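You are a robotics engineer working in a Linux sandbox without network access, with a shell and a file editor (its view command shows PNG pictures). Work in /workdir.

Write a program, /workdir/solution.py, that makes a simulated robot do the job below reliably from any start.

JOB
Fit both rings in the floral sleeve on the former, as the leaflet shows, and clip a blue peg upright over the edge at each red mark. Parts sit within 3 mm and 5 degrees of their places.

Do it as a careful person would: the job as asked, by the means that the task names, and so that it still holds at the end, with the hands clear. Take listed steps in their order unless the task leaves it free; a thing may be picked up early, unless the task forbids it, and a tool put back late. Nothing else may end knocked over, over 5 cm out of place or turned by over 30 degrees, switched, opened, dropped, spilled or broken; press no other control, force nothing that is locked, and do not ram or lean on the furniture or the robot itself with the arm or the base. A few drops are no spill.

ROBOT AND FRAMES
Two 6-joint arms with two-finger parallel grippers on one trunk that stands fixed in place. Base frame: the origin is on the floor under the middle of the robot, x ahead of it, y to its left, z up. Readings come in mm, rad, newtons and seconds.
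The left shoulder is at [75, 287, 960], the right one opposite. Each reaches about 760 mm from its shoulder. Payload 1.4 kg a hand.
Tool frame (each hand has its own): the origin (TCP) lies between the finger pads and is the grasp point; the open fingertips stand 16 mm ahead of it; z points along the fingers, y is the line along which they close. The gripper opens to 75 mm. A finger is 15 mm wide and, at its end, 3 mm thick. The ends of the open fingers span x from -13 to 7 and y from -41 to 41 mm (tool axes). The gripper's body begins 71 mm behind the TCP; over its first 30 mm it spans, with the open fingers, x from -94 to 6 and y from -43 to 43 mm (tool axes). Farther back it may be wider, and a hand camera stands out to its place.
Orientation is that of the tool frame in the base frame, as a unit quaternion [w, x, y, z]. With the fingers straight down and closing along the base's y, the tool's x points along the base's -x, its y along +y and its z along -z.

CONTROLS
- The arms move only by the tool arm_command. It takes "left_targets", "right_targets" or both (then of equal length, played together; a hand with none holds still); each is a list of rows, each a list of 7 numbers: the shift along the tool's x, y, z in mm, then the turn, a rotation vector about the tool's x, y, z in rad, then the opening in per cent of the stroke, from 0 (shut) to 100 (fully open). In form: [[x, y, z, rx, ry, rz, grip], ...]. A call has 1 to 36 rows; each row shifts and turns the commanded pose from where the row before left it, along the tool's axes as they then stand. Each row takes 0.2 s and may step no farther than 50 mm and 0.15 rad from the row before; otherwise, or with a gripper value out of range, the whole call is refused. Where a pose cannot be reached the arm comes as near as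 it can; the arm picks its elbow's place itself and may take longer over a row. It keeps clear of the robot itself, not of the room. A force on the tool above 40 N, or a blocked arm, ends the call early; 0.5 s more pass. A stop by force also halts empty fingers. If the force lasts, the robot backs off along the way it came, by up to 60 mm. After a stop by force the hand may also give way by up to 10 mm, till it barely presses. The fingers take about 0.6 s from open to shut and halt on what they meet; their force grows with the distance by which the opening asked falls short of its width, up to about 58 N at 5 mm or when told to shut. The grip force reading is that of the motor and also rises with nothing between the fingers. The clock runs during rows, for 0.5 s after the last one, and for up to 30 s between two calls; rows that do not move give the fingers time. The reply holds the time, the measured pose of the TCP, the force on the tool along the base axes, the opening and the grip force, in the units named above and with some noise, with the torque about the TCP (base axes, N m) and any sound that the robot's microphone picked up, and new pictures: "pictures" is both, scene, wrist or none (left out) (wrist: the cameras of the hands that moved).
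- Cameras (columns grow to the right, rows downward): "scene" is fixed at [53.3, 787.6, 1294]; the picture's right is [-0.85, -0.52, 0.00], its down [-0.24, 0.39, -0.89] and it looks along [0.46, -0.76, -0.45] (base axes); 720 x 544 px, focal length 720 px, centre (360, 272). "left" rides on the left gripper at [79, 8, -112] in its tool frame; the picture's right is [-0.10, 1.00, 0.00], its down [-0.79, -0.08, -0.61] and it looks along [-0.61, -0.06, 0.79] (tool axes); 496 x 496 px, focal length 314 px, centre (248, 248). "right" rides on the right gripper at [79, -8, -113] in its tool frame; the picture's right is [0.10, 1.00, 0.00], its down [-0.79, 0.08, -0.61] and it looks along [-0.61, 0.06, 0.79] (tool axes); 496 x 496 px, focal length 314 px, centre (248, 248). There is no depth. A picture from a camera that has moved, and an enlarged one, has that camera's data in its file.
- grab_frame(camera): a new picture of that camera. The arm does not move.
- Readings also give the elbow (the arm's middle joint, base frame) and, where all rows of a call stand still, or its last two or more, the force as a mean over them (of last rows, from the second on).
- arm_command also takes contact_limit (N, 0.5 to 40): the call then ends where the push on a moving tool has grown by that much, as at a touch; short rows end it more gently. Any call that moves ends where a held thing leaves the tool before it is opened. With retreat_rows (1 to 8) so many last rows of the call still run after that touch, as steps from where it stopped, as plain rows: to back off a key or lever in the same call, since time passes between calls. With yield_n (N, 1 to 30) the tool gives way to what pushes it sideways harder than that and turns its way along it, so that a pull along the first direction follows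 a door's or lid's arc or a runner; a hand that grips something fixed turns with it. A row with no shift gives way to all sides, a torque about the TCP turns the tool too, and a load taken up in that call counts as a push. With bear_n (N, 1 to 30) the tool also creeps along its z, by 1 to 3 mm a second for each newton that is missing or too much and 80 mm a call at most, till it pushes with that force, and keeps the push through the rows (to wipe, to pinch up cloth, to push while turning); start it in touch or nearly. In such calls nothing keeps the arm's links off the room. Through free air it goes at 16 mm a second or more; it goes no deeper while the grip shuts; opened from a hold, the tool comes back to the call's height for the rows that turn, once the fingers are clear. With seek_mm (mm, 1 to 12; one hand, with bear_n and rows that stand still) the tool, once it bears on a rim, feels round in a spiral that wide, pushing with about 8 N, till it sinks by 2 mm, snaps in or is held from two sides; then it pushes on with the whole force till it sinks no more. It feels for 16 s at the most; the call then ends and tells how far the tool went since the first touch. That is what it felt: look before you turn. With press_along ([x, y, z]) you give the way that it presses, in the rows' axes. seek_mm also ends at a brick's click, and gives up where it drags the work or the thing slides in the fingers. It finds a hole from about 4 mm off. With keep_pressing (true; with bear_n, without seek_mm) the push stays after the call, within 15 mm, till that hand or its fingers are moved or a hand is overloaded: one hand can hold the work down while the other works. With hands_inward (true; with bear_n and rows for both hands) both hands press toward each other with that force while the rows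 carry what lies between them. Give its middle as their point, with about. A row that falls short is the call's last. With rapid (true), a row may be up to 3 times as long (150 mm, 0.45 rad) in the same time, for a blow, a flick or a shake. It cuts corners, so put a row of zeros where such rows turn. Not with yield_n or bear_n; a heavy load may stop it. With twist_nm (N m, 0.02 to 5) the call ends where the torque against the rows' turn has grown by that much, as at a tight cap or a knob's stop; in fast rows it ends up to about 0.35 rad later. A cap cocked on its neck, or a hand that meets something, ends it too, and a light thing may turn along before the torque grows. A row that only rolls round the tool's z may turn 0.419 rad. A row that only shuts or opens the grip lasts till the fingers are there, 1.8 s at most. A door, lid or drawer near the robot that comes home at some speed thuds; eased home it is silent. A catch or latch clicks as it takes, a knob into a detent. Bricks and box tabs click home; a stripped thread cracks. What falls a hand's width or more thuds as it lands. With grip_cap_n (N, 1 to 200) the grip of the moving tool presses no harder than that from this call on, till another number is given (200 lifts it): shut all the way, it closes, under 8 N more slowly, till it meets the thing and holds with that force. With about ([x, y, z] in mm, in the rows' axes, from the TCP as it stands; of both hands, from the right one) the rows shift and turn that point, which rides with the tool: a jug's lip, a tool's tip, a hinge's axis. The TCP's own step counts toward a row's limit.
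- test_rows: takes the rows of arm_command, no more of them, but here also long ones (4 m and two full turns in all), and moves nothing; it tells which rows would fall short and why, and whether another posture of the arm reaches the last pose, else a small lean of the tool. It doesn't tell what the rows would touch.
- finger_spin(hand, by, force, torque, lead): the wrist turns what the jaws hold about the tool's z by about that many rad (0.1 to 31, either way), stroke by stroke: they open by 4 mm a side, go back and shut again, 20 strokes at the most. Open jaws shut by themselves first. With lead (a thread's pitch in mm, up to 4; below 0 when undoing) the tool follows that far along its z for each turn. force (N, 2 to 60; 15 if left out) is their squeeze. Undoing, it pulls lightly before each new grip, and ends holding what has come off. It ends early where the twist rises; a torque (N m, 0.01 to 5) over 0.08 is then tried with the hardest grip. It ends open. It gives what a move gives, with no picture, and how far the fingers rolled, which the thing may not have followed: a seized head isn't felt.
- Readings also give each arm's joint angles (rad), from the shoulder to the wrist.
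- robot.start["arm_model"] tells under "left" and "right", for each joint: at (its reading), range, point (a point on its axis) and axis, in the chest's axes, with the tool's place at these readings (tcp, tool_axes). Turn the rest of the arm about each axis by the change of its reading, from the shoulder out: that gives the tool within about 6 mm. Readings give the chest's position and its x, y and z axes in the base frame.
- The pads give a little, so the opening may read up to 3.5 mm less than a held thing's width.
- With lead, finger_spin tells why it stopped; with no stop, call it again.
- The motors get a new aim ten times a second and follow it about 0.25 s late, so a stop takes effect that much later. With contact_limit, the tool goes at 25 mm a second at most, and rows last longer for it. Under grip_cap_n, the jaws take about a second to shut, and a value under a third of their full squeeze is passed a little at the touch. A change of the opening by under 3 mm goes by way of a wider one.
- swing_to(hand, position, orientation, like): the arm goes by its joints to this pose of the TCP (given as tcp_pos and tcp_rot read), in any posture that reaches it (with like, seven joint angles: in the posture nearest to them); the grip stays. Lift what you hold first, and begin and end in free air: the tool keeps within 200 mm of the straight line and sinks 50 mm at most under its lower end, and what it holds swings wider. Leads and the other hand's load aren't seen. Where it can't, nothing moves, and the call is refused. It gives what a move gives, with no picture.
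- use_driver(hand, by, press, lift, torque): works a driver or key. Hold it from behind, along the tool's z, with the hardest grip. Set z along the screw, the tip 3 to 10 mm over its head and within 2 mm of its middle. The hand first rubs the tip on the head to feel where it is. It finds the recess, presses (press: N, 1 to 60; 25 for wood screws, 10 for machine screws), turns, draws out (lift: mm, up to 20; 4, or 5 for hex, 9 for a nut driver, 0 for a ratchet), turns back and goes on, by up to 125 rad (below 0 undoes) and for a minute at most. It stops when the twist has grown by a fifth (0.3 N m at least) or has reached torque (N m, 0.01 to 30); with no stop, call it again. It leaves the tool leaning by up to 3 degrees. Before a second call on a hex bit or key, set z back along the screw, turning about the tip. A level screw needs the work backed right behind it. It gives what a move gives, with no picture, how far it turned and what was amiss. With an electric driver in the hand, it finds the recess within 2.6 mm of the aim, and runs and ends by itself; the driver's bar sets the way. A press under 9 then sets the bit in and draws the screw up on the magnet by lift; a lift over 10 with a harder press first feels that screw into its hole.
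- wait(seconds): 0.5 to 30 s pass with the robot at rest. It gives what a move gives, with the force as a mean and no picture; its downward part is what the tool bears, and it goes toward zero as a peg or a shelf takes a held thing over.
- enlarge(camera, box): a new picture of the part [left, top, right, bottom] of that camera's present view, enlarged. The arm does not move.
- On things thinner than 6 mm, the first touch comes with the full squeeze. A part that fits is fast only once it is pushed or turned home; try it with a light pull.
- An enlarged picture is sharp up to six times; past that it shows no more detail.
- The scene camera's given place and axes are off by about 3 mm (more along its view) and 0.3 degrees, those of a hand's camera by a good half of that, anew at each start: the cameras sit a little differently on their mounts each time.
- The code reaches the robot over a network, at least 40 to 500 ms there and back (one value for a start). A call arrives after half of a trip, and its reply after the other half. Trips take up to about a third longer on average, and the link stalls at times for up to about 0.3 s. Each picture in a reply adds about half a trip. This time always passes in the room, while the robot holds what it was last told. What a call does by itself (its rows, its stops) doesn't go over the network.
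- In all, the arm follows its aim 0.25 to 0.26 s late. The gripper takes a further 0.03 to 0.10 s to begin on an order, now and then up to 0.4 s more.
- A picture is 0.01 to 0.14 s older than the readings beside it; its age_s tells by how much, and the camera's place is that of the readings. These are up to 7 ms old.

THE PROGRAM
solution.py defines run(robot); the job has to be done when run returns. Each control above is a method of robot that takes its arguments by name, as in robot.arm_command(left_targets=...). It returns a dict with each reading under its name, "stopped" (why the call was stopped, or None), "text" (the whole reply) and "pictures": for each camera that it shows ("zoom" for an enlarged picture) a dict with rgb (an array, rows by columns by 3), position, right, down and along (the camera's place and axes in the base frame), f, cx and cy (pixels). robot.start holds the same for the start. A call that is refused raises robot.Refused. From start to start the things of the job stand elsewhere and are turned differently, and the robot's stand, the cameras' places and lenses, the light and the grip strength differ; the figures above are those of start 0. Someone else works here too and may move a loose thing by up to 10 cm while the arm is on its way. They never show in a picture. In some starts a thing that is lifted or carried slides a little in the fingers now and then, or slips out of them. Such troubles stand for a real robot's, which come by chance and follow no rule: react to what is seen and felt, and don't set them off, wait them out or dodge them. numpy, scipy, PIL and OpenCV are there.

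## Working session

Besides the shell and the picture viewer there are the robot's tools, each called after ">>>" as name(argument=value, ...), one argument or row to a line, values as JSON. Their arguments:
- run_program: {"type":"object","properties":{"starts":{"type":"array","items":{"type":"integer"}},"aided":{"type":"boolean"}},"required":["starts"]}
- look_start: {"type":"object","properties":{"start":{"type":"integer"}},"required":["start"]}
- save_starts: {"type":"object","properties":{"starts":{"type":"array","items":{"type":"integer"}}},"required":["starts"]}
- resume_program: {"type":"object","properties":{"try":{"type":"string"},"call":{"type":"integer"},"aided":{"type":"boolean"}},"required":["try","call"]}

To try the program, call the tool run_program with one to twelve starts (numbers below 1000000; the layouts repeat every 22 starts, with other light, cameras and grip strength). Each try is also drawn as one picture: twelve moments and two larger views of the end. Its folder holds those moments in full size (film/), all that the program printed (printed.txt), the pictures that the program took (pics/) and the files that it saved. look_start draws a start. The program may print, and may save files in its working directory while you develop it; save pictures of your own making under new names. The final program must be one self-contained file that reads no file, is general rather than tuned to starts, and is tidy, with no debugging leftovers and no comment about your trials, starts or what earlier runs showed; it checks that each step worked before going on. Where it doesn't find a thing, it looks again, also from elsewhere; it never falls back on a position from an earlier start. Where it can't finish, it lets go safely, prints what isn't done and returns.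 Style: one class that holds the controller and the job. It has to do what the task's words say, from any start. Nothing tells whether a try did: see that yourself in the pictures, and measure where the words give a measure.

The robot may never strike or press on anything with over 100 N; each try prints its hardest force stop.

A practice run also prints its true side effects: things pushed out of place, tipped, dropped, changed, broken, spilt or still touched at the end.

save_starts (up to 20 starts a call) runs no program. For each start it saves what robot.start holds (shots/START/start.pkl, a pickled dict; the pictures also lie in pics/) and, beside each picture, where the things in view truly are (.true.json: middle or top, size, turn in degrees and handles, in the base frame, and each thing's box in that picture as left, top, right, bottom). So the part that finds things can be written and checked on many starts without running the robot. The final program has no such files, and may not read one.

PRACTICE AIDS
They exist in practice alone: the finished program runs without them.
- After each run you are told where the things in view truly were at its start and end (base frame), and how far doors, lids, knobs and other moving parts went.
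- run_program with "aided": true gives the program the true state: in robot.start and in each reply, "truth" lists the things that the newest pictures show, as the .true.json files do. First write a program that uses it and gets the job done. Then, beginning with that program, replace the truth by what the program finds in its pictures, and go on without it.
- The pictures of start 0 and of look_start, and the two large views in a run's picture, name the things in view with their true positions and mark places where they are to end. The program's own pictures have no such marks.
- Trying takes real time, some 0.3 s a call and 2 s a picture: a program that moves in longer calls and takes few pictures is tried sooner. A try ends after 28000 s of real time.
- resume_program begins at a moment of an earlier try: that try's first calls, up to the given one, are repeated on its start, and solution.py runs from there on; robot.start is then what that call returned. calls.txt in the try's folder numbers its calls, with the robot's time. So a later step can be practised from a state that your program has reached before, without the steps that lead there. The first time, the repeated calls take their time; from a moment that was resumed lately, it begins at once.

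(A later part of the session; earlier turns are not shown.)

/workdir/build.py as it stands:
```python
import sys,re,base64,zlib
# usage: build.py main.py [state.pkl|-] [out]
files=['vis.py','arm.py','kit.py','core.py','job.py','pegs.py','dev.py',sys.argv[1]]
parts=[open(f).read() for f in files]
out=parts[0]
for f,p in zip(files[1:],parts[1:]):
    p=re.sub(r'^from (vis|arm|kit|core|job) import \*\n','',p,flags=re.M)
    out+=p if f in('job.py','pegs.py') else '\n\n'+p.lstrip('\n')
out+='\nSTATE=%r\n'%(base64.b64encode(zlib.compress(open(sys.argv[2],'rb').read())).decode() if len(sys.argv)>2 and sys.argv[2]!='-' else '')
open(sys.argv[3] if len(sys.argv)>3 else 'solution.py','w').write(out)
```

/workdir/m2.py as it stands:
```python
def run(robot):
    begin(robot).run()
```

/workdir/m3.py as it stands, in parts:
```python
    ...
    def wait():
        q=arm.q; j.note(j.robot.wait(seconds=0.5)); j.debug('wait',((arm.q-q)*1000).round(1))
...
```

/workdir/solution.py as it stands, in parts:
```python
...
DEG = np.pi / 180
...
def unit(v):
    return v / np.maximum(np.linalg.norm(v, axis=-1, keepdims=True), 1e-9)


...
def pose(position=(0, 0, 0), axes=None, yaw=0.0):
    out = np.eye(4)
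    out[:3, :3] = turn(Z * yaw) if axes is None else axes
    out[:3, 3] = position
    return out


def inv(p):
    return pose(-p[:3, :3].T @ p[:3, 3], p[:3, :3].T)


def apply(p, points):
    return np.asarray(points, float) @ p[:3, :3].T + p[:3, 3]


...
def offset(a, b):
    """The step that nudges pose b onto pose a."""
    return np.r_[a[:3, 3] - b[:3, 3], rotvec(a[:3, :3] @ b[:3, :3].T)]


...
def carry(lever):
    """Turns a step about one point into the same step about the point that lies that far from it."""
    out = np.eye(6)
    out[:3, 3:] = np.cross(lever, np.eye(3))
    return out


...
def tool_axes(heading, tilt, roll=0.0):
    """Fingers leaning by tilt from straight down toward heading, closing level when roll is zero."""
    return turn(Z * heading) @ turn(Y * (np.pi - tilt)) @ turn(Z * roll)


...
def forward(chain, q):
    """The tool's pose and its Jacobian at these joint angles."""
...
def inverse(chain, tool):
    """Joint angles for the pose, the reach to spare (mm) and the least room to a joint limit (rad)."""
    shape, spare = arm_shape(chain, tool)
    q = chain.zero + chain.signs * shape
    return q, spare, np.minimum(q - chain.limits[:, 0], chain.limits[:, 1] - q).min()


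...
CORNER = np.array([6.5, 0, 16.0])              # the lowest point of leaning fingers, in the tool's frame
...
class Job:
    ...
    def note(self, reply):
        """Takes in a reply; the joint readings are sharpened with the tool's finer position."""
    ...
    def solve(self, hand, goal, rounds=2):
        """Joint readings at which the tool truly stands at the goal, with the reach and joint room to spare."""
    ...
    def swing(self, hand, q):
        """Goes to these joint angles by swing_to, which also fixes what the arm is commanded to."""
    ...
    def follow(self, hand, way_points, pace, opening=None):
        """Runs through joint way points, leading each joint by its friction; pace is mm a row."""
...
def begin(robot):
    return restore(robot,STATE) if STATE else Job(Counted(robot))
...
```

>>> run_program(
  starts=[11],
)

```text
start 11: the program did not end by itself; ended at 3103 s after 35662 calls; force stops 0; side effects: none; picture: runs/031_start11/film.png
truly, at the start (base frame, mm): plain ring middle [579.0, 385.0, 767.0], turned -90.0 degrees; floral sleeve middle [684.0, 230.0, 807.0], turned -90.0 degrees; spoked ring middle [679.0, -200.0, 773.0], turned -90.0 degrees; blue peg middle [512.0, -96.0, 806.0], turned 0.0 degrees; blue peg middle [512.0, -127.0, 806.0], turned 0.0 degrees; blue peg middle [512.0, -158.0, 806.0], turned 0.0 degrees; blue peg middle [512.0, -189.0, 806.0], turned 0.0 degrees; blue peg middle [512.0, -220.0, 806.0], turned 0.0 degrees; blue peg middle [512.0, -251.0, 806.0], turned 0.0 degrees; blue peg middle [512.0, -282.0, 806.0], turned 0.0 degrees; blue peg middle [512.0, -313.0, 806.0], turned 0.0 degrees; blue peg middle [512.0, -344.0, 806.0], turned 0.0 degrees; blue peg lever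 middle [504.0, -96.0, 803.0], turned to 9.7 degrees (shut 0.0, open 15.0); blue peg lever middle [504.0, -127.0, 803.0], turned to 9.7 degrees (shut 0.0, open 15.0); blue peg lever middle [504.0, -344.0, 803.0], turned to 9.7 degrees (shut 0.0, open 15.0); blue peg lever middle [504.0, -313.0, 803.0], turned to 9.7 degrees (shut 0.0, open 15.0)
truly, at the end (base frame, mm): plain ring middle [579.0, 385.0, 767.0], turned -90.0 degrees; floral sleeve middle [684.0, 230.0, 807.0], turned -90.0 degrees; spoked ring middle [679.0, -200.0, 773.0], turned -90.0 degrees; blue peg middle [512.0, -96.0, 806.0], turned 0.0 degrees; blue peg middle [512.0, -127.0, 806.0], turned 0.0 degrees; blue peg middle [512.0, -158.0, 806.0], turned 0.0 degrees; blue peg middle [512.0, -189.0, 806.0], turned 0.0 degrees; blue peg middle [512.0, -220.0, 806.0], turned 0.0 degrees; blue peg middle [512.0, -251.0, 806.0], turned 0.0 degrees; blue peg middle [512.0, -282.0, 806.0], turned 0.0 degrees; blue peg middle [512.0, -313.0, 806.0], turned 0.0 degrees; blue peg middle [512.0, -344.0, 806.0], turned 0.0 degrees; shade former middle [684.0, 40.0, 820.0], turned -90.0 degrees; pegging board middle [629.0, 40.0, 766.0], turned -90.0 degrees; blue peg lever middle [504.0, -96.0, 803.0], turned to 9.7 degrees (shut 0.0, open 15.0); blue peg lever middle [504.0, -127.0, 803.0], turned to 9.7 degrees (shut 0.0, open 15.0)
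truly, parts that move: blue peg lever turns from 0 (shut) to 15 (open) degrees: 9.7 at the start, 9.7 to 9.7 on the way, 9.7 at the end; blue peg lever turns from 0 (shut) to 15 (open) degrees: 9.7 at the start, 9.7 to 9.7 on the way, 9.7 at the end; blue peg lever turns from 0 (shut) to 15 (open) degrees: 9.7 at the start, 9.7 to 9.7 on the way, 9.7 at the end; blue peg lever turns from 0 (shut) to 15 (open) degrees: 9.7 at the start, 9.7 to 9.7 on the way, 9.7 at the end; blue peg lever turns from 0 (shut) to 15 (open) degrees: 9.7 at the start, 9.7 to 9.7 on the way, 9.7 at the end; blue peg lever turns from 0 (shut) to 15 (open) degrees: 9.7 at the start, 9.7 to 9.7 on the way, 9.7 at the end
{'stopped': None, 'text': 'every row is in reach', 'every row is in reach': '', 'pictures': {}}
```

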